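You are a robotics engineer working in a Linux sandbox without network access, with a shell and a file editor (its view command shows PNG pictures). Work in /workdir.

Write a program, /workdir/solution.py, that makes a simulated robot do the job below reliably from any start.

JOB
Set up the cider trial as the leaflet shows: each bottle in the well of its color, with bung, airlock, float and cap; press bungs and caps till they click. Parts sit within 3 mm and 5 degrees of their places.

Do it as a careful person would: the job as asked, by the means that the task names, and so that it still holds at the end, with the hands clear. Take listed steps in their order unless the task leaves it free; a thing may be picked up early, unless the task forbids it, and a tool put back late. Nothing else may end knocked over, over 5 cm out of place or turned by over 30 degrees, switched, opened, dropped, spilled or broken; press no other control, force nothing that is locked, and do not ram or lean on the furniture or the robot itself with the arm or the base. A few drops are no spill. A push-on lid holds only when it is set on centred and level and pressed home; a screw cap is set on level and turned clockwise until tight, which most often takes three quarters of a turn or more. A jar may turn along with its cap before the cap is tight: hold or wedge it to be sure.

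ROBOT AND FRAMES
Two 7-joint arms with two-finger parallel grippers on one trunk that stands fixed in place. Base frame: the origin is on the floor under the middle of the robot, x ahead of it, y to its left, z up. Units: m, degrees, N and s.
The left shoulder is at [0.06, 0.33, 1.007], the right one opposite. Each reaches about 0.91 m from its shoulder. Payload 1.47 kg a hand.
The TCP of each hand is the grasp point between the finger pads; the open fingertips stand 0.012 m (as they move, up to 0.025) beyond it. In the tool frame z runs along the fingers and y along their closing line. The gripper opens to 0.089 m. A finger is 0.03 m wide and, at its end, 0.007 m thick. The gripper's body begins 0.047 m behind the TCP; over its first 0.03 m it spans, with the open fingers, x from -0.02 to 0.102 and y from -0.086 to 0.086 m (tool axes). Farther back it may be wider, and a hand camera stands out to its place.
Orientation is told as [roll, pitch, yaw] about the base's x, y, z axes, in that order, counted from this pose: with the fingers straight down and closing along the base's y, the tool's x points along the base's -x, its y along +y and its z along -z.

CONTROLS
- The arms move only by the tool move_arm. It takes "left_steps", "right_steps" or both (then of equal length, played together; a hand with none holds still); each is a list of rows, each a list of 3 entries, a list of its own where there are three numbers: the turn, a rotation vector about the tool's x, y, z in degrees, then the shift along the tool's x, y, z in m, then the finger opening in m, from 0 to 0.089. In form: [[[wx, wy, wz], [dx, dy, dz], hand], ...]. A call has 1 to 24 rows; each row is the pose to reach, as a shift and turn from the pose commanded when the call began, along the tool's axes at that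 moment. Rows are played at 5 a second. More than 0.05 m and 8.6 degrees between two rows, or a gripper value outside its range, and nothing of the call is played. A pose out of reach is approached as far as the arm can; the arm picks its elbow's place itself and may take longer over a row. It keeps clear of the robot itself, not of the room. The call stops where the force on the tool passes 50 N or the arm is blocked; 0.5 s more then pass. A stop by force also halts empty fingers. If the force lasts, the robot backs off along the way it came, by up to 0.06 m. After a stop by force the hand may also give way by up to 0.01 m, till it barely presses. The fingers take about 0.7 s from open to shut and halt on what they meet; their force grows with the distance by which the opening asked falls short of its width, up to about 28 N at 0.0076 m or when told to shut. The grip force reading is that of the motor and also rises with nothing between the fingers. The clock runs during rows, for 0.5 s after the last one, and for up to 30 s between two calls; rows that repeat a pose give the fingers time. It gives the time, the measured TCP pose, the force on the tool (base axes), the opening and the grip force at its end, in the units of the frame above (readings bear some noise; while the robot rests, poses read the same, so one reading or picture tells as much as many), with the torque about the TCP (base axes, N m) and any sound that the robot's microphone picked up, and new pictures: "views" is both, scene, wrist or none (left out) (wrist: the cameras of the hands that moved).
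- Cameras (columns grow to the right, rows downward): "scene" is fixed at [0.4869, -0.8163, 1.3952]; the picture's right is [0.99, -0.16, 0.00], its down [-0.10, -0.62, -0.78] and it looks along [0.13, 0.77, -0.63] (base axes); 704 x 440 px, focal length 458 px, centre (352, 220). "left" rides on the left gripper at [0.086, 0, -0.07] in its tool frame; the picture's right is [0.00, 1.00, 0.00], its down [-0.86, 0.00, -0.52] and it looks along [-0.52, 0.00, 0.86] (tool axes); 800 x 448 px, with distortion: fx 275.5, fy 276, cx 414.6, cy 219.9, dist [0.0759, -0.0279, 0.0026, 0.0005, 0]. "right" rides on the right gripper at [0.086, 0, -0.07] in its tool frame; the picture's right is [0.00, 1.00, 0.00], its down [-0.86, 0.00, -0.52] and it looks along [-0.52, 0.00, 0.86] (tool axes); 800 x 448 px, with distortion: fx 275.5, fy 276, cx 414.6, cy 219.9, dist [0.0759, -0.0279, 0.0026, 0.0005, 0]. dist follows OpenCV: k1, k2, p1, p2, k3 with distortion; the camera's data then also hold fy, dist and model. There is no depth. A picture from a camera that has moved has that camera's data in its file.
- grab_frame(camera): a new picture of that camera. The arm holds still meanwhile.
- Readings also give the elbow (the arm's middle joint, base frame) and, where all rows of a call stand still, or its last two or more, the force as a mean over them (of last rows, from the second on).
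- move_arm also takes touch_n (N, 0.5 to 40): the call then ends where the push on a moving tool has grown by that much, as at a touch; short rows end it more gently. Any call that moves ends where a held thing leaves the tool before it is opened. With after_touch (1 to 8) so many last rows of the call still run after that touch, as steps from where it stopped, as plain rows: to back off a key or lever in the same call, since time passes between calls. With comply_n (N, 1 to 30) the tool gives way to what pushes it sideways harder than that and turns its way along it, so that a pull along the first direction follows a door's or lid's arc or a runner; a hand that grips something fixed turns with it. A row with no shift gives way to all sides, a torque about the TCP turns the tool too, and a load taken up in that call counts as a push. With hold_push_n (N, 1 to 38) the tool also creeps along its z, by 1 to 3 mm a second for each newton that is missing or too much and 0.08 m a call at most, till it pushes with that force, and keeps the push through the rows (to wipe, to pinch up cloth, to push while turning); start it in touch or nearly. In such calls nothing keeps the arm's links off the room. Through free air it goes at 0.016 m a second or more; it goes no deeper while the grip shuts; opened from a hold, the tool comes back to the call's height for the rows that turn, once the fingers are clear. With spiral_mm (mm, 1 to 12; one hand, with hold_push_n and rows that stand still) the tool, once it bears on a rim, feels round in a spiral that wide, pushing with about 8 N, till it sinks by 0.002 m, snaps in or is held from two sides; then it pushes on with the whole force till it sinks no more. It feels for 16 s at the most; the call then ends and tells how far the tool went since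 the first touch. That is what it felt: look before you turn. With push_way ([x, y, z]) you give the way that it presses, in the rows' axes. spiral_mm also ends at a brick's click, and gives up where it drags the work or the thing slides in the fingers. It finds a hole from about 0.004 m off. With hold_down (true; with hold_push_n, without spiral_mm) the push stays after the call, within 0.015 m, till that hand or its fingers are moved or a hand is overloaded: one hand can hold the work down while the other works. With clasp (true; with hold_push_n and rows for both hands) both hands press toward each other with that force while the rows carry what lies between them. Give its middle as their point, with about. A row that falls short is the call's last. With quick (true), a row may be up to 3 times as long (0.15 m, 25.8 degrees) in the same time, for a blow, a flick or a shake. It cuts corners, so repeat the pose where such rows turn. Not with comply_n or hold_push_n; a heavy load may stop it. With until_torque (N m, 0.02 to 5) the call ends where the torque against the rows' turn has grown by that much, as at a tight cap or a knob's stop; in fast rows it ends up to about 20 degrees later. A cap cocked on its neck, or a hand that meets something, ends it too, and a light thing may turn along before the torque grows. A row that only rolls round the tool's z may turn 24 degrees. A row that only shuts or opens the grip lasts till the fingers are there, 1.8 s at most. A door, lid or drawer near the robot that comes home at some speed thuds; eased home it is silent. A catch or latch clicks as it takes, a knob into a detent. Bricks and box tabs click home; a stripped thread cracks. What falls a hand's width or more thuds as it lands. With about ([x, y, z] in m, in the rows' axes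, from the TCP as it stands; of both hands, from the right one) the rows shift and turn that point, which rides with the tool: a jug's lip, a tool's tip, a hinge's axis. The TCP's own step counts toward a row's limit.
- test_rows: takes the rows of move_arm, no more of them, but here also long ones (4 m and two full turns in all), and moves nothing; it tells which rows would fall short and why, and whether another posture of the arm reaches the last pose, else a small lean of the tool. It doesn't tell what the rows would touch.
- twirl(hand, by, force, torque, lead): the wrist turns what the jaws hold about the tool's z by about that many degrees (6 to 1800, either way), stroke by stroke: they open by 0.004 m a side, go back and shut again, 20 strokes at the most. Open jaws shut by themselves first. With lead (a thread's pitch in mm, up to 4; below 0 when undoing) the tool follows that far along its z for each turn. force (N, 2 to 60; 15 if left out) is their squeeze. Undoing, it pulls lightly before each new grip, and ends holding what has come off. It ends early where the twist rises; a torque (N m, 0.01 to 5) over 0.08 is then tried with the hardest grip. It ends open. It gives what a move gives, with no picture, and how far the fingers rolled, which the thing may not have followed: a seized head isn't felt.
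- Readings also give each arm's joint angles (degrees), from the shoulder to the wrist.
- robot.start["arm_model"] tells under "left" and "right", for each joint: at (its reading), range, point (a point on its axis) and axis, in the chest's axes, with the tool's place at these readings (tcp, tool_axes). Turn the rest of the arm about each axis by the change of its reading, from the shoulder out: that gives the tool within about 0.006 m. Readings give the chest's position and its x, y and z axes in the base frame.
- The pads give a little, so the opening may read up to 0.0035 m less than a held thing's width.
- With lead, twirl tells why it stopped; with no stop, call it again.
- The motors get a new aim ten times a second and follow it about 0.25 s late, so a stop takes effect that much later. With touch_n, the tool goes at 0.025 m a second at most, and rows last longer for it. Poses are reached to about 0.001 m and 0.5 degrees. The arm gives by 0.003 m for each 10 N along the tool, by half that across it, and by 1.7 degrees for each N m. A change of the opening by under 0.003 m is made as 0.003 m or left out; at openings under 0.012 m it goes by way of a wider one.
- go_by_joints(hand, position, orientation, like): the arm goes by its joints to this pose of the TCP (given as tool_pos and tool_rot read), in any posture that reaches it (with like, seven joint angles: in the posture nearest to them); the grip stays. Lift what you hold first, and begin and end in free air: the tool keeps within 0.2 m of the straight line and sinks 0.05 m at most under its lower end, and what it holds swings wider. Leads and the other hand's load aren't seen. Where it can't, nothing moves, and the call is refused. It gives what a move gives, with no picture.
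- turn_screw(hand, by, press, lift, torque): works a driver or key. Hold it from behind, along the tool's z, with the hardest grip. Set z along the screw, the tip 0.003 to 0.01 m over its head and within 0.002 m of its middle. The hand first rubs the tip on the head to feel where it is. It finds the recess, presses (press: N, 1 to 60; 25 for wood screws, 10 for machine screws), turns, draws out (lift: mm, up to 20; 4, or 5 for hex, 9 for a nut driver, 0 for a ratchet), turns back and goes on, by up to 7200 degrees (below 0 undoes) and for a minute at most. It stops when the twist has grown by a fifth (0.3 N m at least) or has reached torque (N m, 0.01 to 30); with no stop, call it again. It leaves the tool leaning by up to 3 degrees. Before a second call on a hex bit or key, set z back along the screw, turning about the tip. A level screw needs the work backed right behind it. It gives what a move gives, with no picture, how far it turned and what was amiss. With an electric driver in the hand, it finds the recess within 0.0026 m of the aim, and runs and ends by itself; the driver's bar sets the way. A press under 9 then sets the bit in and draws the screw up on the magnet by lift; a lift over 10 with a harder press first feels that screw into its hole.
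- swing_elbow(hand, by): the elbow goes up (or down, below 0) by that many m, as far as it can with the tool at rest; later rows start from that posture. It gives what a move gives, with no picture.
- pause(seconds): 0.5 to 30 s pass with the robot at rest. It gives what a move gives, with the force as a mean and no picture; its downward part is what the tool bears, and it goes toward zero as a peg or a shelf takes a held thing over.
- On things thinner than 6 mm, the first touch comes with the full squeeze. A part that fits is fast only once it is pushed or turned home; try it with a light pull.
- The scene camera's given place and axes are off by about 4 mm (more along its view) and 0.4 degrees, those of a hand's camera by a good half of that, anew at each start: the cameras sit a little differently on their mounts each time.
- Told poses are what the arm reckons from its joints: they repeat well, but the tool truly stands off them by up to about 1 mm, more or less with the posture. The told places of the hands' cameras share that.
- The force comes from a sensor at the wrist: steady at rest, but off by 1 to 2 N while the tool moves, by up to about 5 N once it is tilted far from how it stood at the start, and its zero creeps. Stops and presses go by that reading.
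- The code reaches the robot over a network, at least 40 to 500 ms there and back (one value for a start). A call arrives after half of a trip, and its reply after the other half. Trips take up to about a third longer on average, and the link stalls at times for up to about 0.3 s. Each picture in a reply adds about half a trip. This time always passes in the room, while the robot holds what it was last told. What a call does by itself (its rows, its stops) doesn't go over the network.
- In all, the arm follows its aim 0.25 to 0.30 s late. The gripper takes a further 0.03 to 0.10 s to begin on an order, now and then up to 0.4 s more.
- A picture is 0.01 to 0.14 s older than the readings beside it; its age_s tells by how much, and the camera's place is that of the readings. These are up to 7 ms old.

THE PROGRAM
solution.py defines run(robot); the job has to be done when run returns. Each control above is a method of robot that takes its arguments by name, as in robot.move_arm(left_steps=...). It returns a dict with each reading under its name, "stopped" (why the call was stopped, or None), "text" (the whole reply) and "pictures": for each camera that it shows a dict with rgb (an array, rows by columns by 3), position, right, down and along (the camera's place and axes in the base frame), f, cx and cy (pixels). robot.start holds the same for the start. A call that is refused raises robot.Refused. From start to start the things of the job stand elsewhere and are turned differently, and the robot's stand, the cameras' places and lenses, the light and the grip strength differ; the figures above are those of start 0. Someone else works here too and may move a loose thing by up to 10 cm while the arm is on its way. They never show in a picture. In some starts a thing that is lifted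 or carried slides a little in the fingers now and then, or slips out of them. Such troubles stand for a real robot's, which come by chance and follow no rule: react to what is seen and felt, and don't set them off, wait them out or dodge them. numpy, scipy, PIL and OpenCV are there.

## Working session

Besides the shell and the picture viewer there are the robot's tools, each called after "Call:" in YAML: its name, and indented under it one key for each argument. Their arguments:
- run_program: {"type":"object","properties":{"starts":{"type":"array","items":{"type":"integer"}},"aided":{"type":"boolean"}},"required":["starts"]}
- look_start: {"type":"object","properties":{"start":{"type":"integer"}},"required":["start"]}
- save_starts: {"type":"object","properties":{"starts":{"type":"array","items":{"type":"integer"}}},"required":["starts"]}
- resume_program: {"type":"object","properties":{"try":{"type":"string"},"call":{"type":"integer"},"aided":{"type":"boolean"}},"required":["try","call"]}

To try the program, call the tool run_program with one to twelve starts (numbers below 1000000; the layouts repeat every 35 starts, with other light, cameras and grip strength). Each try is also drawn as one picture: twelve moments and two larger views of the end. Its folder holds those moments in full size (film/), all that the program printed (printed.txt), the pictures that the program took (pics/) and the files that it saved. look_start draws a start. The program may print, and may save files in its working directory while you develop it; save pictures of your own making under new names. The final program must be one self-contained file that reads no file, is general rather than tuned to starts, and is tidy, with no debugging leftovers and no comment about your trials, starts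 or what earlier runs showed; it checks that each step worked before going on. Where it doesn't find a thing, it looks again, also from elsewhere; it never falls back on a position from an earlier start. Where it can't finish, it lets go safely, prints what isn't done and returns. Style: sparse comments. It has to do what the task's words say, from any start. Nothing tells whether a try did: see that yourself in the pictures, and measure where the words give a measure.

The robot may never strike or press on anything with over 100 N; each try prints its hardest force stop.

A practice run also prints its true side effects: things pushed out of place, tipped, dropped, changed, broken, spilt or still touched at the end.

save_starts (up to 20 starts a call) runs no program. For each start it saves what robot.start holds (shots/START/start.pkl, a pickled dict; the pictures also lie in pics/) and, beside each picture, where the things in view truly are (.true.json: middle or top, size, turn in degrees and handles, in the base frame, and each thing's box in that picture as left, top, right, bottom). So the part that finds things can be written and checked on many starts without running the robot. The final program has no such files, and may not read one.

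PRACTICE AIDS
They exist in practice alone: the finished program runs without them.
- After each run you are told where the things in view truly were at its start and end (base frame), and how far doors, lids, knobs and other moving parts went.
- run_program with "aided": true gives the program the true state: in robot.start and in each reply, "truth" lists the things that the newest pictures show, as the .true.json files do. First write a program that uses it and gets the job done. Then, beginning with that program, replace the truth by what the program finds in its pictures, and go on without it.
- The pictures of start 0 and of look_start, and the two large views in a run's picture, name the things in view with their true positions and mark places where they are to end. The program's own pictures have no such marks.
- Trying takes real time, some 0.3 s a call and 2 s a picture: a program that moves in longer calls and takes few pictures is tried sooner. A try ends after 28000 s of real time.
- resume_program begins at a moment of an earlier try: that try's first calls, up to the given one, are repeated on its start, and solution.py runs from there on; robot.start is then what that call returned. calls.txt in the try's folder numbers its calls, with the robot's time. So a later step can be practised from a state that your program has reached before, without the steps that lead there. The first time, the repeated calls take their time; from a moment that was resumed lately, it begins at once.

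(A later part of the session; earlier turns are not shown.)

View /workdir/pics/a.png

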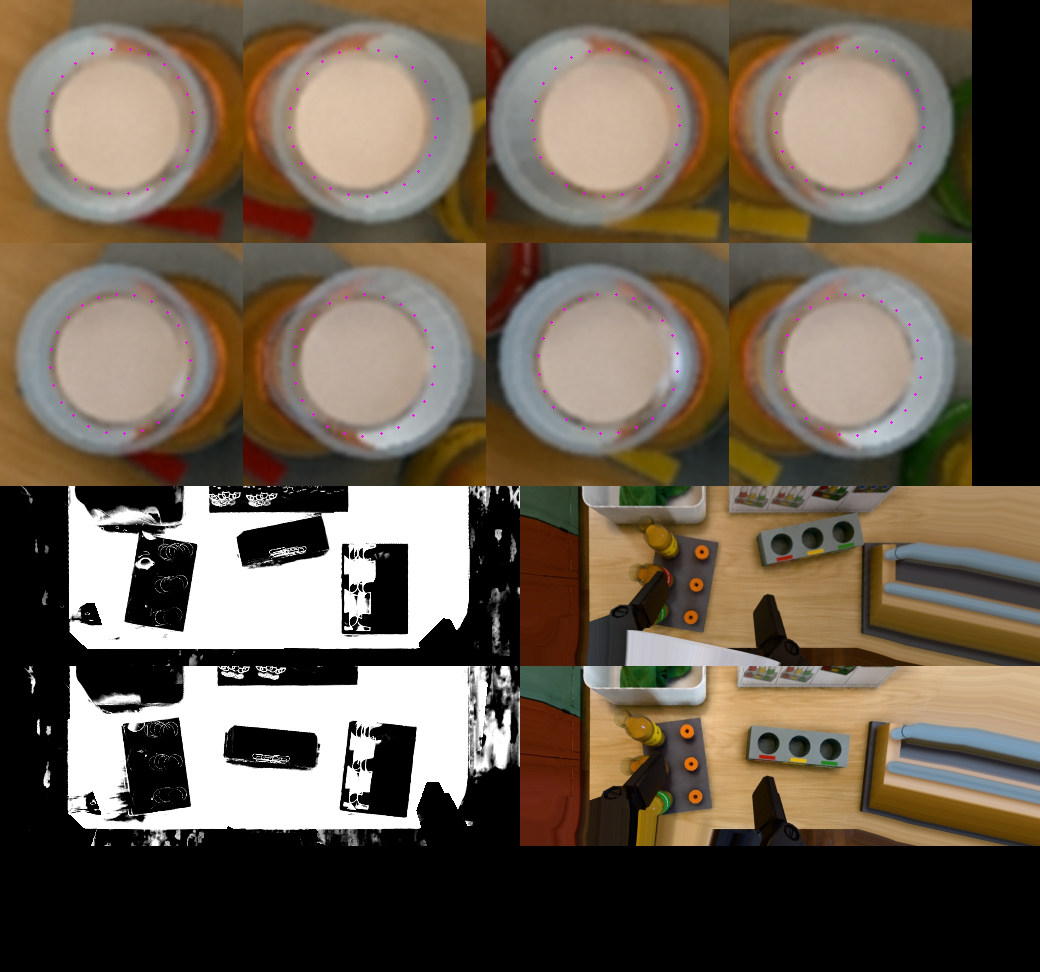

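```bash
cd /workdir && ls dev && wc -l dev/*.py && cat dev/build.sh
```

```text
aid1.py
base0.py
base1.py
build.sh
cal.pkl
cal.py
cal2.py
cal3.py
cam.py
col.py
core.py
data.py
ev.py
ev2.py
fin.py
kin.py
lg.py
m1.py
m2.py
mont.py
proto.py
rz.py
sol_aided.py
t1.py
t2.py
t3.py
t4.py
t5.py
t6.py
t6b.py
t7.py
t8.py
t9.py
v1.py
v2.py
v3.py
wrap.py
   154 dev/aid1.py
    36 dev/base0.py
    52 dev/base1.py
    16 dev/cal.py
    28 dev/cal2.py
    33 dev/cal3.py
    27 dev/cam.py
    39 dev/col.py
  1263 dev/core.py
    19 dev/data.py
    32 dev/ev.py
    22 dev/ev2.py
    12 dev/fin.py
    32 dev/kin.py
    17 dev/lg.py
    14 dev/m1.py
   712 dev/m2.py
    16 dev/mont.py
    25 dev/proto.py
    23 dev/rz.py
   231 dev/sol_aided.py
    30 dev/t1.py
    14 dev/t2.py
    14 dev/t3.py
    11 dev/t4.py
    23 dev/t5.py
    34 dev/t6.py
    40 dev/t6b.py
     9 dev/t7.py
     9 dev/t8.py
    12 dev/t9.py
   383 dev/v1.py
   511 dev/v2.py
    40 dev/v3.py
    60 dev/wrap.py
  3993 total
#!/bin/bash
# build.sh [dev [hook.py]] -> /workdir/solution.py
cd /workdir/dev
cat v2.py v3.py m2.py > core.py
if [ "$1" = dev ]; then cat core.py wrap.py $2 > ../solution.py; else cp core.py ../solution.py; fi
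python -m pyflakes ../solution.py 2>/dev/null; python -c "import ast;ast.parse(open('/workdir/solution.py').read())"
```

```bash
cd /workdir && cat dev/v2.py dev/v3.py
```

```text
import itertools

import cv2
import numpy as np
from scipy.spatial.transform import Rotation

UP = np.array([0.0, 0.0, 1.0])
FLIP = np.diag([-1.0, 1.0, -1.0])
BLUR = 0.3


def unit(v):
    return v / np.linalg.norm(v, axis=-1, keepdims=True)


def turn(vector):
    return Rotation.from_rotvec(vector).as_matrix()


def heading(azimuth):
    return np.array([np.cos(np.radians(azimuth)), np.sin(np.radians(azimuth)), 0.0])


def bearing(vector):
    return np.degrees(np.arctan2(vector[1], vector[0]))


def wrap(degrees):
    return (degrees + 180) % 360 - 180


def angle(a, b):
    return np.degrees(np.arccos(np.clip(a @ b, -1, 1)))


def apart(a, b):
    return np.linalg.norm((a - b)[..., :2], axis=-1)


def lean(axis):
    """The shortest turn that takes the vertical to this axis."""
    return turn(unit(np.cross(UP, axis) + [1e-9, 0, 0]) * np.radians(angle(UP, axis)))


def aim(azimuth, tilt):
    """Tool axes with the fingers leaning toward the azimuth and the camera on that side."""
    out, t = heading(azimuth), np.radians(tilt)
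    z = out * np.sin(t) - UP * np.cos(t)
    x = out * np.cos(t) + UP * np.sin(t)
    return np.column_stack([x, np.cross(z, x), z])


def fingertip(gap):
    return 0.055 * np.cos(np.arcsin((gap / 2 - 0.009) / 0.055)) - 0.030


def box(xs, ys, zs):
    return np.array(list(itertools.product(xs, ys, zs)))


def sample(image, uv):
    flat = np.float32(uv).reshape(-1, 2)
    rows = len(flat) // 1024 + 1
    grid = np.resize(flat, (rows, 1024, 2))
    out = cv2.remap(image, grid, None, cv2.INTER_LINEAR, borderMode=cv2.BORDER_REPLICATE)
    return out.reshape(rows * 1024, -1)[:len(flat)].reshape(uv.shape[:-1] + image.shape[2:])


class View:
    """A hand camera's picture, with the camera's pose corrected for its mount."""

    def __init__(self, picture, tcp, tool, gap, mount, gains):
        self.lens = picture
        self.tcp, self.tool, self.gap = tcp, tool, gap
        self.told = np.array([picture["right"], picture["down"], picture["along"]], float)
        self.place(mount)
        self.rgb = cv2.GaussianBlur(np.float32(picture["rgb"]), (0, 0), 0.7) * np.float32(gains)
        self.size = np.array(self.rgb.shape[1::-1])
        self.cache = {}

    def place(self, mount):
        self.eye = np.array(self.lens["position"]) + mount[:3] @ self.told
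        self.axes = turn(mount[3:]) @ self.told

    def project(self, points):
        q = (points - self.eye) @ self.axes.T
        depth = np.maximum(q[..., 2], 0.01)
        x, y = np.clip(q[..., 0] / depth, -1.7, 1.7), np.clip(q[..., 1] / depth, -1.2, 1.2)
        k1, k2, p1, p2, k3 = self.lens["dist"]
        r = x * x + y * y
        g = 1 + r * (k1 + r * (k2 + r * k3))
        u = x * g + 2 * p1 * x * y + p2 * (r + 2 * x * x)
        v = y * g + 2 * p2 * x * y + p1 * (r + 2 * y * y)
        return np.stack([self.lens["f"] * u + self.lens["cx"], self.lens["fy"] * v + self.lens["cy"]], -1)

    def inside(self, uv):
        """True where the picture shows the room rather than the hand."""
        if "open" not in self.cache:
            mask = np.zeros(self.size[::-1], np.uint8)
            mask[3:-40, 3:-3] = 1
            tip, inner = fingertip(self.gap), self.gap / 2 - 0.0005
            for side, (outer, near, far) in itertools.product((-1, 1), FINGER_PARTS):
                corners = box([-0.017, 0.017], [side * inner, side * (inner + outer)], [tip - near, tip - far])
                hull = cv2.convexHull(np.int32(self.project(self.tcp + corners @ self.tool.T).round()))
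                cv2.fillConvexPoly(mask, hull, 0)
            self.cache["open"] = np.float32(mask)
        return sample(self.cache["open"], uv) > 0.9

    def shows(self, what):
        """How much each pixel looks like the named thing, from 0 to 1."""
        if what not in self.cache:
            red, green, blue = np.moveaxis(np.log(self.rgb + 6), 2, 0)
            self.cache[what] = np.float32(LOOKS[what](red - green, blue - green, self.rgb.max(2)))
        return self.cache[what]

    def edges(self, mix):
        """The picture as one mix of its colours, or all three where mix is None."""
        if mix not in self.cache:
            root = np.sqrt(self.rgb + 10) / 6
            self.cache[mix] = root if mix is None else root @ np.float32(mix)
        return self.cache[mix]


def ramp(value, low, high):
    return np.clip((value - low) / (high - low), 0, 1)


LOOKS = {
    "finger": lambda r, b, v: ramp(v, 170, 30),
    "bung": lambda r, b, v: ramp(r, 0.3, 0.55) * ramp(r, 1.6, 1.25) * ramp(b, -0.5, -0.9) * ramp(v, 50, 100),
    "cap": lambda r, b, v: ramp(b - r, 0.4, 1.1) * ramp(b, 0.1, 0.35),
    "float": lambda r, b, v: ramp(np.hypot(r, b), 0.35, 0.15) * ramp(v, 100, 180),
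    "airlock": lambda r, b, v: ramp(b - r, -0.45, -0.05) * ramp(b - r, 0.8, 0.5) * ramp(v, 80, 125),
    "bottle": lambda r, b, v: ramp(np.maximum(-b, np.abs(r)), 0.7, 1.1) * ramp(b, 0.2, 0.0),
    "wood": lambda r, b, v: ramp(np.hypot(r - 0.22, b + 0.42), 0.27, 0.17) * ramp(v, 70, 100),
    "block": lambda r, b, v: ramp(np.hypot(r + 0.05, b), 0.35, 0.18) * ramp(v, 70, 105),
}
FINGER_PARTS = ((0.009, -0.001, 0.018), (0.012, 0.012, 0.04), (0.04, 0.04, 0.07))


def rings(*circles):
    """Points on circles about the z axis, each given by its radius and its depth below the top."""
    a = np.linspace(0, 2 * np.pi, 48, endpoint=False)
    return np.concatenate([np.c_[r * np.cos(a), r * np.sin(a), -depth + 0 * a] for r, depth in circles])


def outline(pieces, locate, solid):
    """Model points along the outlines of convex pieces, with their outward normals in the picture."""
    found, hulls = [], []
    for points in pieces:
        uv = locate(points)
        order = cv2.convexHull(np.float32(uv), returnPoints=False).ravel()
        order = np.r_[order, order[0]]
        steps = np.diff(uv[order], axis=0)
        along = np.r_[0, np.cumsum(np.linalg.norm(steps, axis=1))]
        at = np.linspace(0, along[-1], int(np.clip(along[-1] / 2.5, 24, 160)), endpoint=False)
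        normals = unit(steps[:, ::-1] * [1, -1] + 1e-12)
        hulls.append((uv[order[:-1]], normals))
        found.append((np.stack([np.interp(at, along, c) for c in points[order].T], 1),
                      normals[np.searchsorted(along[1:-1], at, "right")]))
    for i, j in itertools.permutations(range(len(pieces) * abs(solid)), 2):
        corners, normals = hulls[j]
        clear = ((locate(found[i][0])[:, None] - corners) * normals).sum(2).max(1) * solid > 0
        found[i] = (found[i][0][clear], found[i][1][clear])
    return np.concatenate([f[0] for f in found]), np.concatenate([f[1] for f in found])


def edge_profiles(image, uv, normals, reach):
    """Edge strength across an outline: a fall outward in a plain image, any change in a colour one."""
    offsets = np.arange(-reach - 1, reach + 1.1, 0.5)
    across = uv[:, None] + offsets[:, None] * normals[:, None]
    side = (normals[:, ::-1] * [1, -1])[:, None]
    values = sum(sample(image, across + k * side) for k in (-1, 0, 1)) / 3
    fall = values[:, :-4] - values[:, 4:]
    return np.linalg.norm(fall, axis=2) if fall.ndim == 3 else np.maximum(fall, 0)


def fit(sights, x, spread, search=0.0):
    """Moves a model onto the edges in several pictures.

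    A sight is (image, trace, locate): trace(x) gives outline points and normals, locate(x, points) their
    pixels. The first two parameters are also searched that far. Returns x and the share of outline on an edge.
    """
    start, x, spread = np.array(x, float), np.array(x, float), np.array(spread, float)
    swell = np.zeros(len(sights))
    for width in ([None] if search else []) + [2.5, 1.5, 1.0, 1.0]:
        slopes, parts = [], []
        for k, (image, trace, locate) in enumerate(sights):
            points, normals = trace(x)
            if len(points):
                uv = locate(x, points)
                moved = [locate(x + step, points) - uv for step in np.diag(spread) * 0.01]
                slopes.append(np.c_[np.einsum("knd,nd->nk", moved, normals) * 100,
                                    np.tile(np.eye(len(sights))[k] * BLUR, (len(uv), 1))])
                parts.append((image, uv + normals * swell[k] * BLUR, normals))
        if sum(map(len, slopes)) < 20:
            return x, 0.0
        slopes = np.concatenate(slopes)
        reach = 2 * width if width else np.ceil(search * np.abs(slopes[:, :2] / spread[:2]).sum(1).max()) + 1
        strength = np.concatenate([edge_profiles(*part, reach) for part in parts])
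        rows, offsets = np.arange(len(strength)), np.arange(-reach, reach + 0.1, 0.5)
        if width is None:
            grid = np.linspace(-search, search, int(np.clip(1.5 * reach, 9, 45)))
            shifts = np.array(list(itertools.product(grid, grid)))
            columns = np.rint(2 * (reach + (shifts / spread[:2]) @ slopes[:, :2].T)).astype(int)
            votes = cv2.blur(np.minimum(strength, 0.3), (5, 1))[rows, columns].mean(1)
            x[:2] += shifts[votes.argmax()]
            start = x.copy()
            continue
        peak = (strength * np.exp(-0.5 * (offsets / (1.5 * width)) ** 2))[:, 1:-1].argmax(1) + 1
        before, best, after = (strength[rows, peak + k] for k in (-1, 0, 1))
        bend = np.maximum(2 * best - before - after, 1e-6)
        miss = offsets[peak] + np.clip((after - before) / bend / 4, -0.5, 0.5)
        pull = np.r_[(start - x) / spread, -swell]
        step = np.zeros(len(pull))
        for _ in range(4):
            weighted = slopes.T * ramp(best, 0.03, 0.2) / (1 + ((miss - slopes @ step) / (0.7 * width)) ** 2) ** 2
            step = np.linalg.solve(weighted @ slopes + np.eye(len(pull)), weighted @ miss + pull)
        x += step[:len(x)] * spread
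        swell += step[len(x):]
    return x, float(np.mean(ramp(best, 0.03, 0.1) * (np.abs(miss - slopes @ step) < 1.0)))


def finger_sight(view):
    tip, inner = fingertip(view.gap), view.gap / 2
    edges = (([-0.010, inner, tip - 0.0022], [0.010, inner, tip - 0.0022], [0, -1, 1]),
             ([-0.014, inner, tip - 0.007], [-0.014, inner, tip - 0.028], [-1, -1, 0]),
             ([0.015, inner + 0.003, tip - 0.0017], [0.015, inner + 0.006, tip - 0.0017], [0, 0, 1]),
             ([0.015, inner + 0.0079, tip - 0.003], [0.015, inner + 0.0079, tip - 0.010], [0, 1, 0]))

    def locate(mount, points):
        view.place(mount)
        return view.project(view.tcp + points @ view.tool.T)

    def trace(mount):
        points, normals = [], []
        for side, (a, b, outward) in itertools.product((-1, 1), edges):
            line = np.linspace(a, b, 10) * [1, side, 1]
            ends = locate(mount, np.array([line[0], line[-1], line[0] + np.array(outward) * [0.001, 0.001 * side, 0.001]]))
            normal = unit((ends[1] - ends[0])[::-1] * [1, -1])
            points.append(line)
            normals.append([normal * np.sign(normal @ (ends[2] - ends[0]))] * len(line))
        return np.concatenate(points), np.concatenate(normals)

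    return view.shows("finger"), trace, locate


def calibrate(views):
    """The camera's offset from its told place, from where it sees the open fingers."""
    sights = [finger_sight(view) for view in views]
    spread = [0.003, 0.003, 0.005, 0.0015, 0.0015, 0.003]
    return max((fit(sights, [0, 0, depth, 0, 0, 0], spread, 0.007) for depth in (-0.008, 0, 0.008)), key=lambda f: f[1])


def part_sight(view, image, pieces, solid, pose):
    def locate(x, points):
        origin, axes = pose(x)
        return view.project(origin + points @ axes.T)

    def trace(x):
        points, normals = outline(pieces, lambda p: locate(x, p), solid)
        uv = locate(x, points)
        seen = view.inside(uv - 2 * normals) & view.inside(uv + 2 * normals)
        return points[seen], normals[seen]

    return image, trace, locate


class Kind:
    """A kind of part. Its shape is given in convex pieces, each as (radius, depth below the top) pairs.

    grip is how far the fingers reach down it, sink how far it goes into its seat and slope the angle of its
    axis when it lies. A sight names a mix of colours, the pieces whose edges show in it, and whether these
    hide each other (1), are seen through each other (-1) or neither (0).
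    """

    def __init__(self, name, grip, sink, slope, shape, close, far=None, held=None, fallen=None):
        self.name, self.grip, self.sink, self.slope = name, grip, sink, slope
        self.width, self.height = 2 * shape[0][0][0], shape[-1][-1][1]
        self.shape = [rings(*piece) for piece in shape]
        self.close, self.far, self.held, self.fallen = (
            [(mix, [rings(*piece) for piece in pieces or shape], solid) for mix, pieces, solid in sights or close]
            for sights in (close, far, held, fallen))


BOTTLE_BODY = [(0.025, 0.043), (0.029, 0.062), (0.029, 0.103)]
BOTTLE = Kind("bottle", 0.022, 0.026, 0,
              [[(0.017, 0), (0.017, 0.04)], [(0.025, 0.04), (0.029, 0.058), (0.029, 0.135)]],
              close=[((1, 0.5, 0), [[(0.0121, 0.004)], [(0.0121, 0.022)]], -1),
                     (None, [[(0.017, 0), (0.017, 0.008)], [(0.025, 0.04), (0.029, 0.058), (0.029, 0.103)]], 1)],
              far=[(None, [BOTTLE_BODY], 0)])
BUNG = Kind("bung", 0.011, 0.016, 25, [[(0.018, 0), (0.018, 0.012)], [(0.0135, 0.012), (0.0104, 0.028)]],
            close=[((1, 0, -0.6), None, 1)])
CUP, RIM = [(0.0167, 0), (0.0167, 0.05)], [(0.0167, 0)]
AIRLOCK = Kind("airlock", 0.030, 0.024, 0, [CUP, [(0.0045, 0.05), (0.004, 0.079)]],
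               close=[((-0.2, 0, 1.5), [RIM], 0)],
               far=[((-0.5, 0, 1.5), [CUP], 0), ((-0.2, 0, 1.5), [RIM], 0)],
               held=[((-0.2, 0, 1.5), [CUP], 0), ((-0.2, 0, 1.5), [RIM], 0)],
               fallen=[((-0.5, 0, 1.5), None, 1)])
FLOAT = Kind("float", 0.014, 0.052, 0, [[(0.0131, 0), (0.0131, 0.042)]],
             close=[(None, None, 1)], far=[((0.5, 0.5, 0.5), None, 0)],
             held=[(None, None, 1), (None, [[(0.0131, 0)]], 0)])
CAP = Kind("cap", 0.0095, 0.008, 0, [[(0.0193, 0), (0.0193, 0.012)]], close=[((-1, 0, 1), None, 1)])
KINDS = [BOTTLE, BUNG, AIRLOCK, FLOAT, CAP]


class Part:
    """A part with the centre of its top face and the axis that points from its bottom to its top."""

    def __init__(self, kind, top, axis=UP):
        self.kind, self.top, self.axis = kind, np.array(top), axis
        self.middle = self.top - axis * kind.height / 2

    def pieces(self):
        return [self.top + piece @ lean(self.axis).T for piece in self.kind.shape]

    def points(self):
        return np.concatenate(self.pieces())

    def bottom(self):
        return self.points()[:, 2].min()


def measure(part, views, sights, search=0.006, rise=0.003, swing=0.001):
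    """The part's pose fitted to the pictures, and how well it fits. rise and swing tell how unsure it was."""
    axes = lean(part.axis)

    def pose(x):
        turned = axes @ turn([x[3], x[4], 0])
        return part.middle + x[:3] + turned[:, 2] * part.kind.height / 2, turned

    x, quality = fit([part_sight(view, view.edges(mix), pieces, solid, pose)
                      for view in views for mix, pieces, solid in sights],
                     np.zeros(5), [0.003, 0.003, rise, swing, swing], search)
    top, turned = pose(x)
    return Part(part.kind, top, turned[:, 2]), quality


def measure_held(part, view):
    """The same for a part between the fingers, where it can slide, pivot and be squashed."""
    kind, across = part.kind, view.tool[:, 1]
    axes = np.column_stack([np.cross(across, part.axis), across, part.axis])
    squash = -0.22 if kind is BUNG else 0.0

    def pose(x):
        turned = axes @ turn([0, x[3], 0])
        top = part.top + axes @ x[[0, 2, 1]] + (turned[:, 2] - part.axis) * kind.grip / 2
        return top, turned * [1, 1 + x[4], 1]

    x, quality = fit([part_sight(view, view.edges(mix), pieces, solid, pose) for mix, pieces, solid in kind.held],
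                     [0, 0, 0, 0, squash], [0.002, 0.001, 0.001, 0.03, 0.005 - squash / 2], 0.005)
    top, turned = pose(x)
    return Part(kind, top, turned[:, 2]), quality


STEP = 0.003


def grid(step):
    xs, ys = np.arange(0.45, 0.99, step), np.arange(-0.78, 0.78, step)
    return np.stack(np.meshgrid(xs, ys, [0.0], indexing="ij"), -1)[:, :, 0]


GRID = grid(STEP)


def layer(view, what, z):
    """A picture's likeness to the named thing over the grid at height z, and which cells it shows."""
    uv = view.project(GRID + np.multiply.outer(z, UP))
    return sample(view.shows(what), uv), np.float32(view.inside(uv))


def disc(radius):
    r = np.arange(-np.ceil(radius / STEP), np.ceil(radius / STEP) + 1) * STEP
    return np.float32(ramp(np.hypot(r[:, None], r), radius + STEP / 2, radius - STEP / 2))


def peaks(score, cells, spacing, count):
    found = []
    while len(found) < count and score.max() > 0.15:
        best = cells[np.unravel_index(score.argmax(), score.shape)]
        found.append((float(score.max()), best))
        score = score * (apart(cells, best) > spacing)
    return found


def spots(views, what, radius, heights, count=10):
    """Likely places of round things of a colour, best first, as (score, place)."""
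    total, weight = 0, 0
    for view, z in itertools.product(views, heights):
        colour, seen = layer(view, what, z)
        (core, near), (wide, far) = ([cv2.filter2D(a, -1, disc(r)) for a in (colour * seen, seen)]
                                     for r in (radius, radius + 0.012))
        share = (near / disc(radius).sum()) ** 2
        total = total + share * (core / (near + 1e-3) - 0.8 * (wide - core) / np.maximum(far - near, 1))
        weight = weight + share
    return peaks(total / (weight + 0.3), GRID, 2 * radius, count)


def rims(views, radius, z, count=14):
    """Likely places of level circles of any colour, best first, as (score, place)."""
    cells, r = grid(STEP / 2), np.arange(-16, 17) * STEP / 2
    around = r[:, None] + 1j * r
    ring = np.exp(-0.5 * ((np.abs(around) - radius) / 0.0015) ** 2 + 2j * np.angle(around))
    ring /= np.abs(ring).sum()
    total, weight = 0, 0
    for view in views:
        uv = view.project(cells + z * UP)
        seen = np.float32(view.inside(uv))
        dx, dy = np.gradient(sample(view.edges((-0.2, 0, 1.5)), uv))
        scale = seen / (dx * dx + dy * dy + 0.02 ** 2)
        votes = cv2.filter2D((dx * dx - dy * dy) * scale, -1, ring.real) + cv2.filter2D(2 * dx * dy * scale, -1, ring.imag)
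        share = cv2.filter2D(seen, -1, np.abs(ring)) * (0.3 / np.linalg.norm(cells + z * UP - view.eye, axis=2)) ** 4
        total, weight = total + votes * share, weight + share
    return peaks(total / (weight + 0.2), cells, 0.02, count)


def find_standing(kind, views, floor, others):
    """Parts of a kind that stand upright on this floor, away from the others, likeliest first."""
    top, radius = floor + kind.height, kind.width / 2
    if kind is AIRLOCK:
        places = rims(views, 0.016, top)
    elif kind is BOTTLE:
        places = spots(views, "bottle", 0.025, floor + np.array([0.02, 0.05, 0.08]))
    else:
        places = spots(views, kind.name, radius - 0.001, floor + kind.height * np.array([0.5, 0.85]))
    found = []
    for score, place in places:
        part, quality = measure(Part(kind, place + top * UP), views, kind.far, 0.018 if kind is BOTTLE else 0.7 * radius)
        if quality > 0.3:
            found.append((quality * score ** 0.5, part))
    chosen = []
    for _, part in sorted(found, key=lambda f: -f[0]):
        if all(apart(part.top, other.top) > 0.03 for other in others + chosen):
            chosen.append(part)
    return chosen


BLOCK_SIZE = np.array([0.27, 0.09, 0.035])
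WELLS = np.outer([-1, 0, 1], [0.085, 0, 0])
WELL_RADIUS = 0.0295


def block_pose(x):
    return x[:3], turn(x[3] * UP)


def fit_block(views, x, search, spread):
    slab = box([-0.135, 0.135], [-0.045, 0.045], [0.0])
    mouths = [well + rings((WELL_RADIUS, 0)) for well in WELLS]
    return fit([part_sight(view, view.edges(mix), pieces, 0, block_pose)
                for view in views for mix, pieces in (((-0.6, -0.6, -0.6), mouths), (None, [slab]))], x, spread, search)


def find_block(views, z):
    layers = [layer(view, "block", z) for view in views]
    grey = sum(colour * seen for colour, seen in layers) / (sum(seen for _, seen in layers) + 0.01)
    r = np.arange(-54, 55) * STEP
    around = np.stack(np.meshgrid(r, r, [0.0], indexing="ij"), -1)[:, :, 0]
    guesses = []
    for yaw in np.radians(np.arange(0, 180, 3)):
        local = around @ turn(yaw * UP)
        beyond = (np.abs(local) - BLOCK_SIZE / 2)[..., :2].max(2)
        solid = (beyond < 0) & (np.linalg.norm(local[:, :, None] - WELLS, axis=3).min(2) > WELL_RADIUS)
        bare = ~solid & (beyond < 0.018)
        score = cv2.filter2D(grey, -1, np.float32(solid / solid.sum() - bare / bare.sum()))
        guesses.append((score.max(), [*GRID[np.unravel_index(score.argmax(), score.shape)][:2], z, yaw]))
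    guess = max(guesses, key=lambda g: g[0])[1]
    x, _ = fit_block(views, guess, 0.008, [0.004, 0.004, 0.006, 0.03])
    return fit_block(views, x, 0, [0.004, 0.004, 0.006, 0.03])


def tint(colours):
    """The hue that the more vivid of these colours share, as a vector whose length tells how vivid they are."""
    share = colours / (colours.max(1, keepdims=True) + 10)
    hues = share @ np.array([[1, 0], [-0.5, 0.866], [-0.5, -0.866]])
    vivid = np.linalg.norm(hues, axis=1)
    return np.median(hues[vivid >= np.median(vivid)], axis=0) if len(hues) else np.zeros(2)


def colours_at(view, points):
    uv = view.project(points)
    return sample(view.rgb, uv)[view.inside(uv)]


def well_tints(views, block):
    """The colour of the strip beside each well; the strips lie along one edge of the block."""
    origin, axes = block_pose(block)
    sides = []
    for side in (-0.039, 0.039):
        strip = box(np.linspace(-0.016, 0.016, 9), [side - 0.002, side + 0.002], [0.0])
        sides.append([tint(np.concatenate([colours_at(view, origin + (well + strip) @ axes.T) for view in views]))
                      for well in WELLS])
    return max(sides, key=lambda tints: np.linalg.norm(tints, axis=1).sum())


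def label_tint(views, top, others):
    """The colour of a bottle's label, from the pictures that show it from the side."""
    colours = [np.zeros((0, 3))]
    for view in views:
        toward = (view.eye - top)[:2]
        band = np.array([top + 0.029 * heading(bearing(toward) + a) - depth * UP
                         for a in range(-40, 41, 10) for depth in (0.075, 0.083, 0.091, 0.097)])
        rays = view.eye - band
        clear = np.full(len(band), np.linalg.norm(toward) > 0.4 * rays[0, 2])
        for other, z in itertools.product(others, np.arange(0, 0.1, 0.01)):
            passing = band + rays * (other[2] - z - band[:, 2:]) / rays[:, 2:]
            clear &= np.linalg.norm((passing - other)[:, :2], axis=1) > 0.032
        if clear.any():
            colours.append(colours_at(view, band[clear]))
    return tint(np.concatenate(colours))


def resting(kind, place, axis, floor):
    """A part on this floor with its middle over the place, settled from the given axis."""
    if abs(axis[2]) > 0.8:
        axis = UP * np.sign(axis[2])
    else:
        axis = heading(bearing(axis)) * np.cos(np.radians(kind.slope)) + UP * np.sin(np.radians(kind.slope))
    part = Part(kind, np.r_[place[:2], 0] + axis * kind.height / 2, axis)
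    return Part(kind, part.top + (floor - part.bottom()) * UP, axis)


def hollowness(part, views):
    """How much the top face looks like an open end, a light rim round a dim inside; None where none shows it."""
    radius, axes, values = part.kind.width / 2, lean(part.axis), []
    for view in views:
        if angle(part.axis, unit(view.eye - part.top)) < 68:
            uv = [view.project(part.top + rings((radius - inset, 0)) @ axes.T) for inset in (0.001, 0.0016, 0.0042)]
            outer, inner, inside = (np.log(sample(view.rgb, ring).sum(1) + 20) for ring in uv)
            values += list((np.maximum(outer, inner) - inside)[view.inside(uv[0])])
    return np.median(values) if len(values) > 20 else None


def identify(kind, views, place, floor):
    """The rest pose in which a part near this place best explains the pictures, and how well it does."""
    axes = [UP, -UP] + [heading(azimuth) for azimuth in range(0, 360, 30)]
    fits = [measure(resting(kind, place, axis, floor), views, kind.fallen, 0.012, 0.003, 0.03 if axis[2] else 0.2)
            for axis in axes]
    part = max(fits, key=lambda f: f[1])[0]
    part, quality = measure(part, views, kind.fallen, 0, 0.003, 0.1)
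    if kind in (FLOAT, CAP):
        flipped = Part(kind, part.top - part.axis * kind.height, -part.axis)
        ends = [hollowness(end, views) for end in (part, flipped)]
        top, bottom = (HOLLOW if value is None else value for value in ends)
        if top > bottom:
            part = flipped
    return part, quality


HOLLOW = 0.05
```

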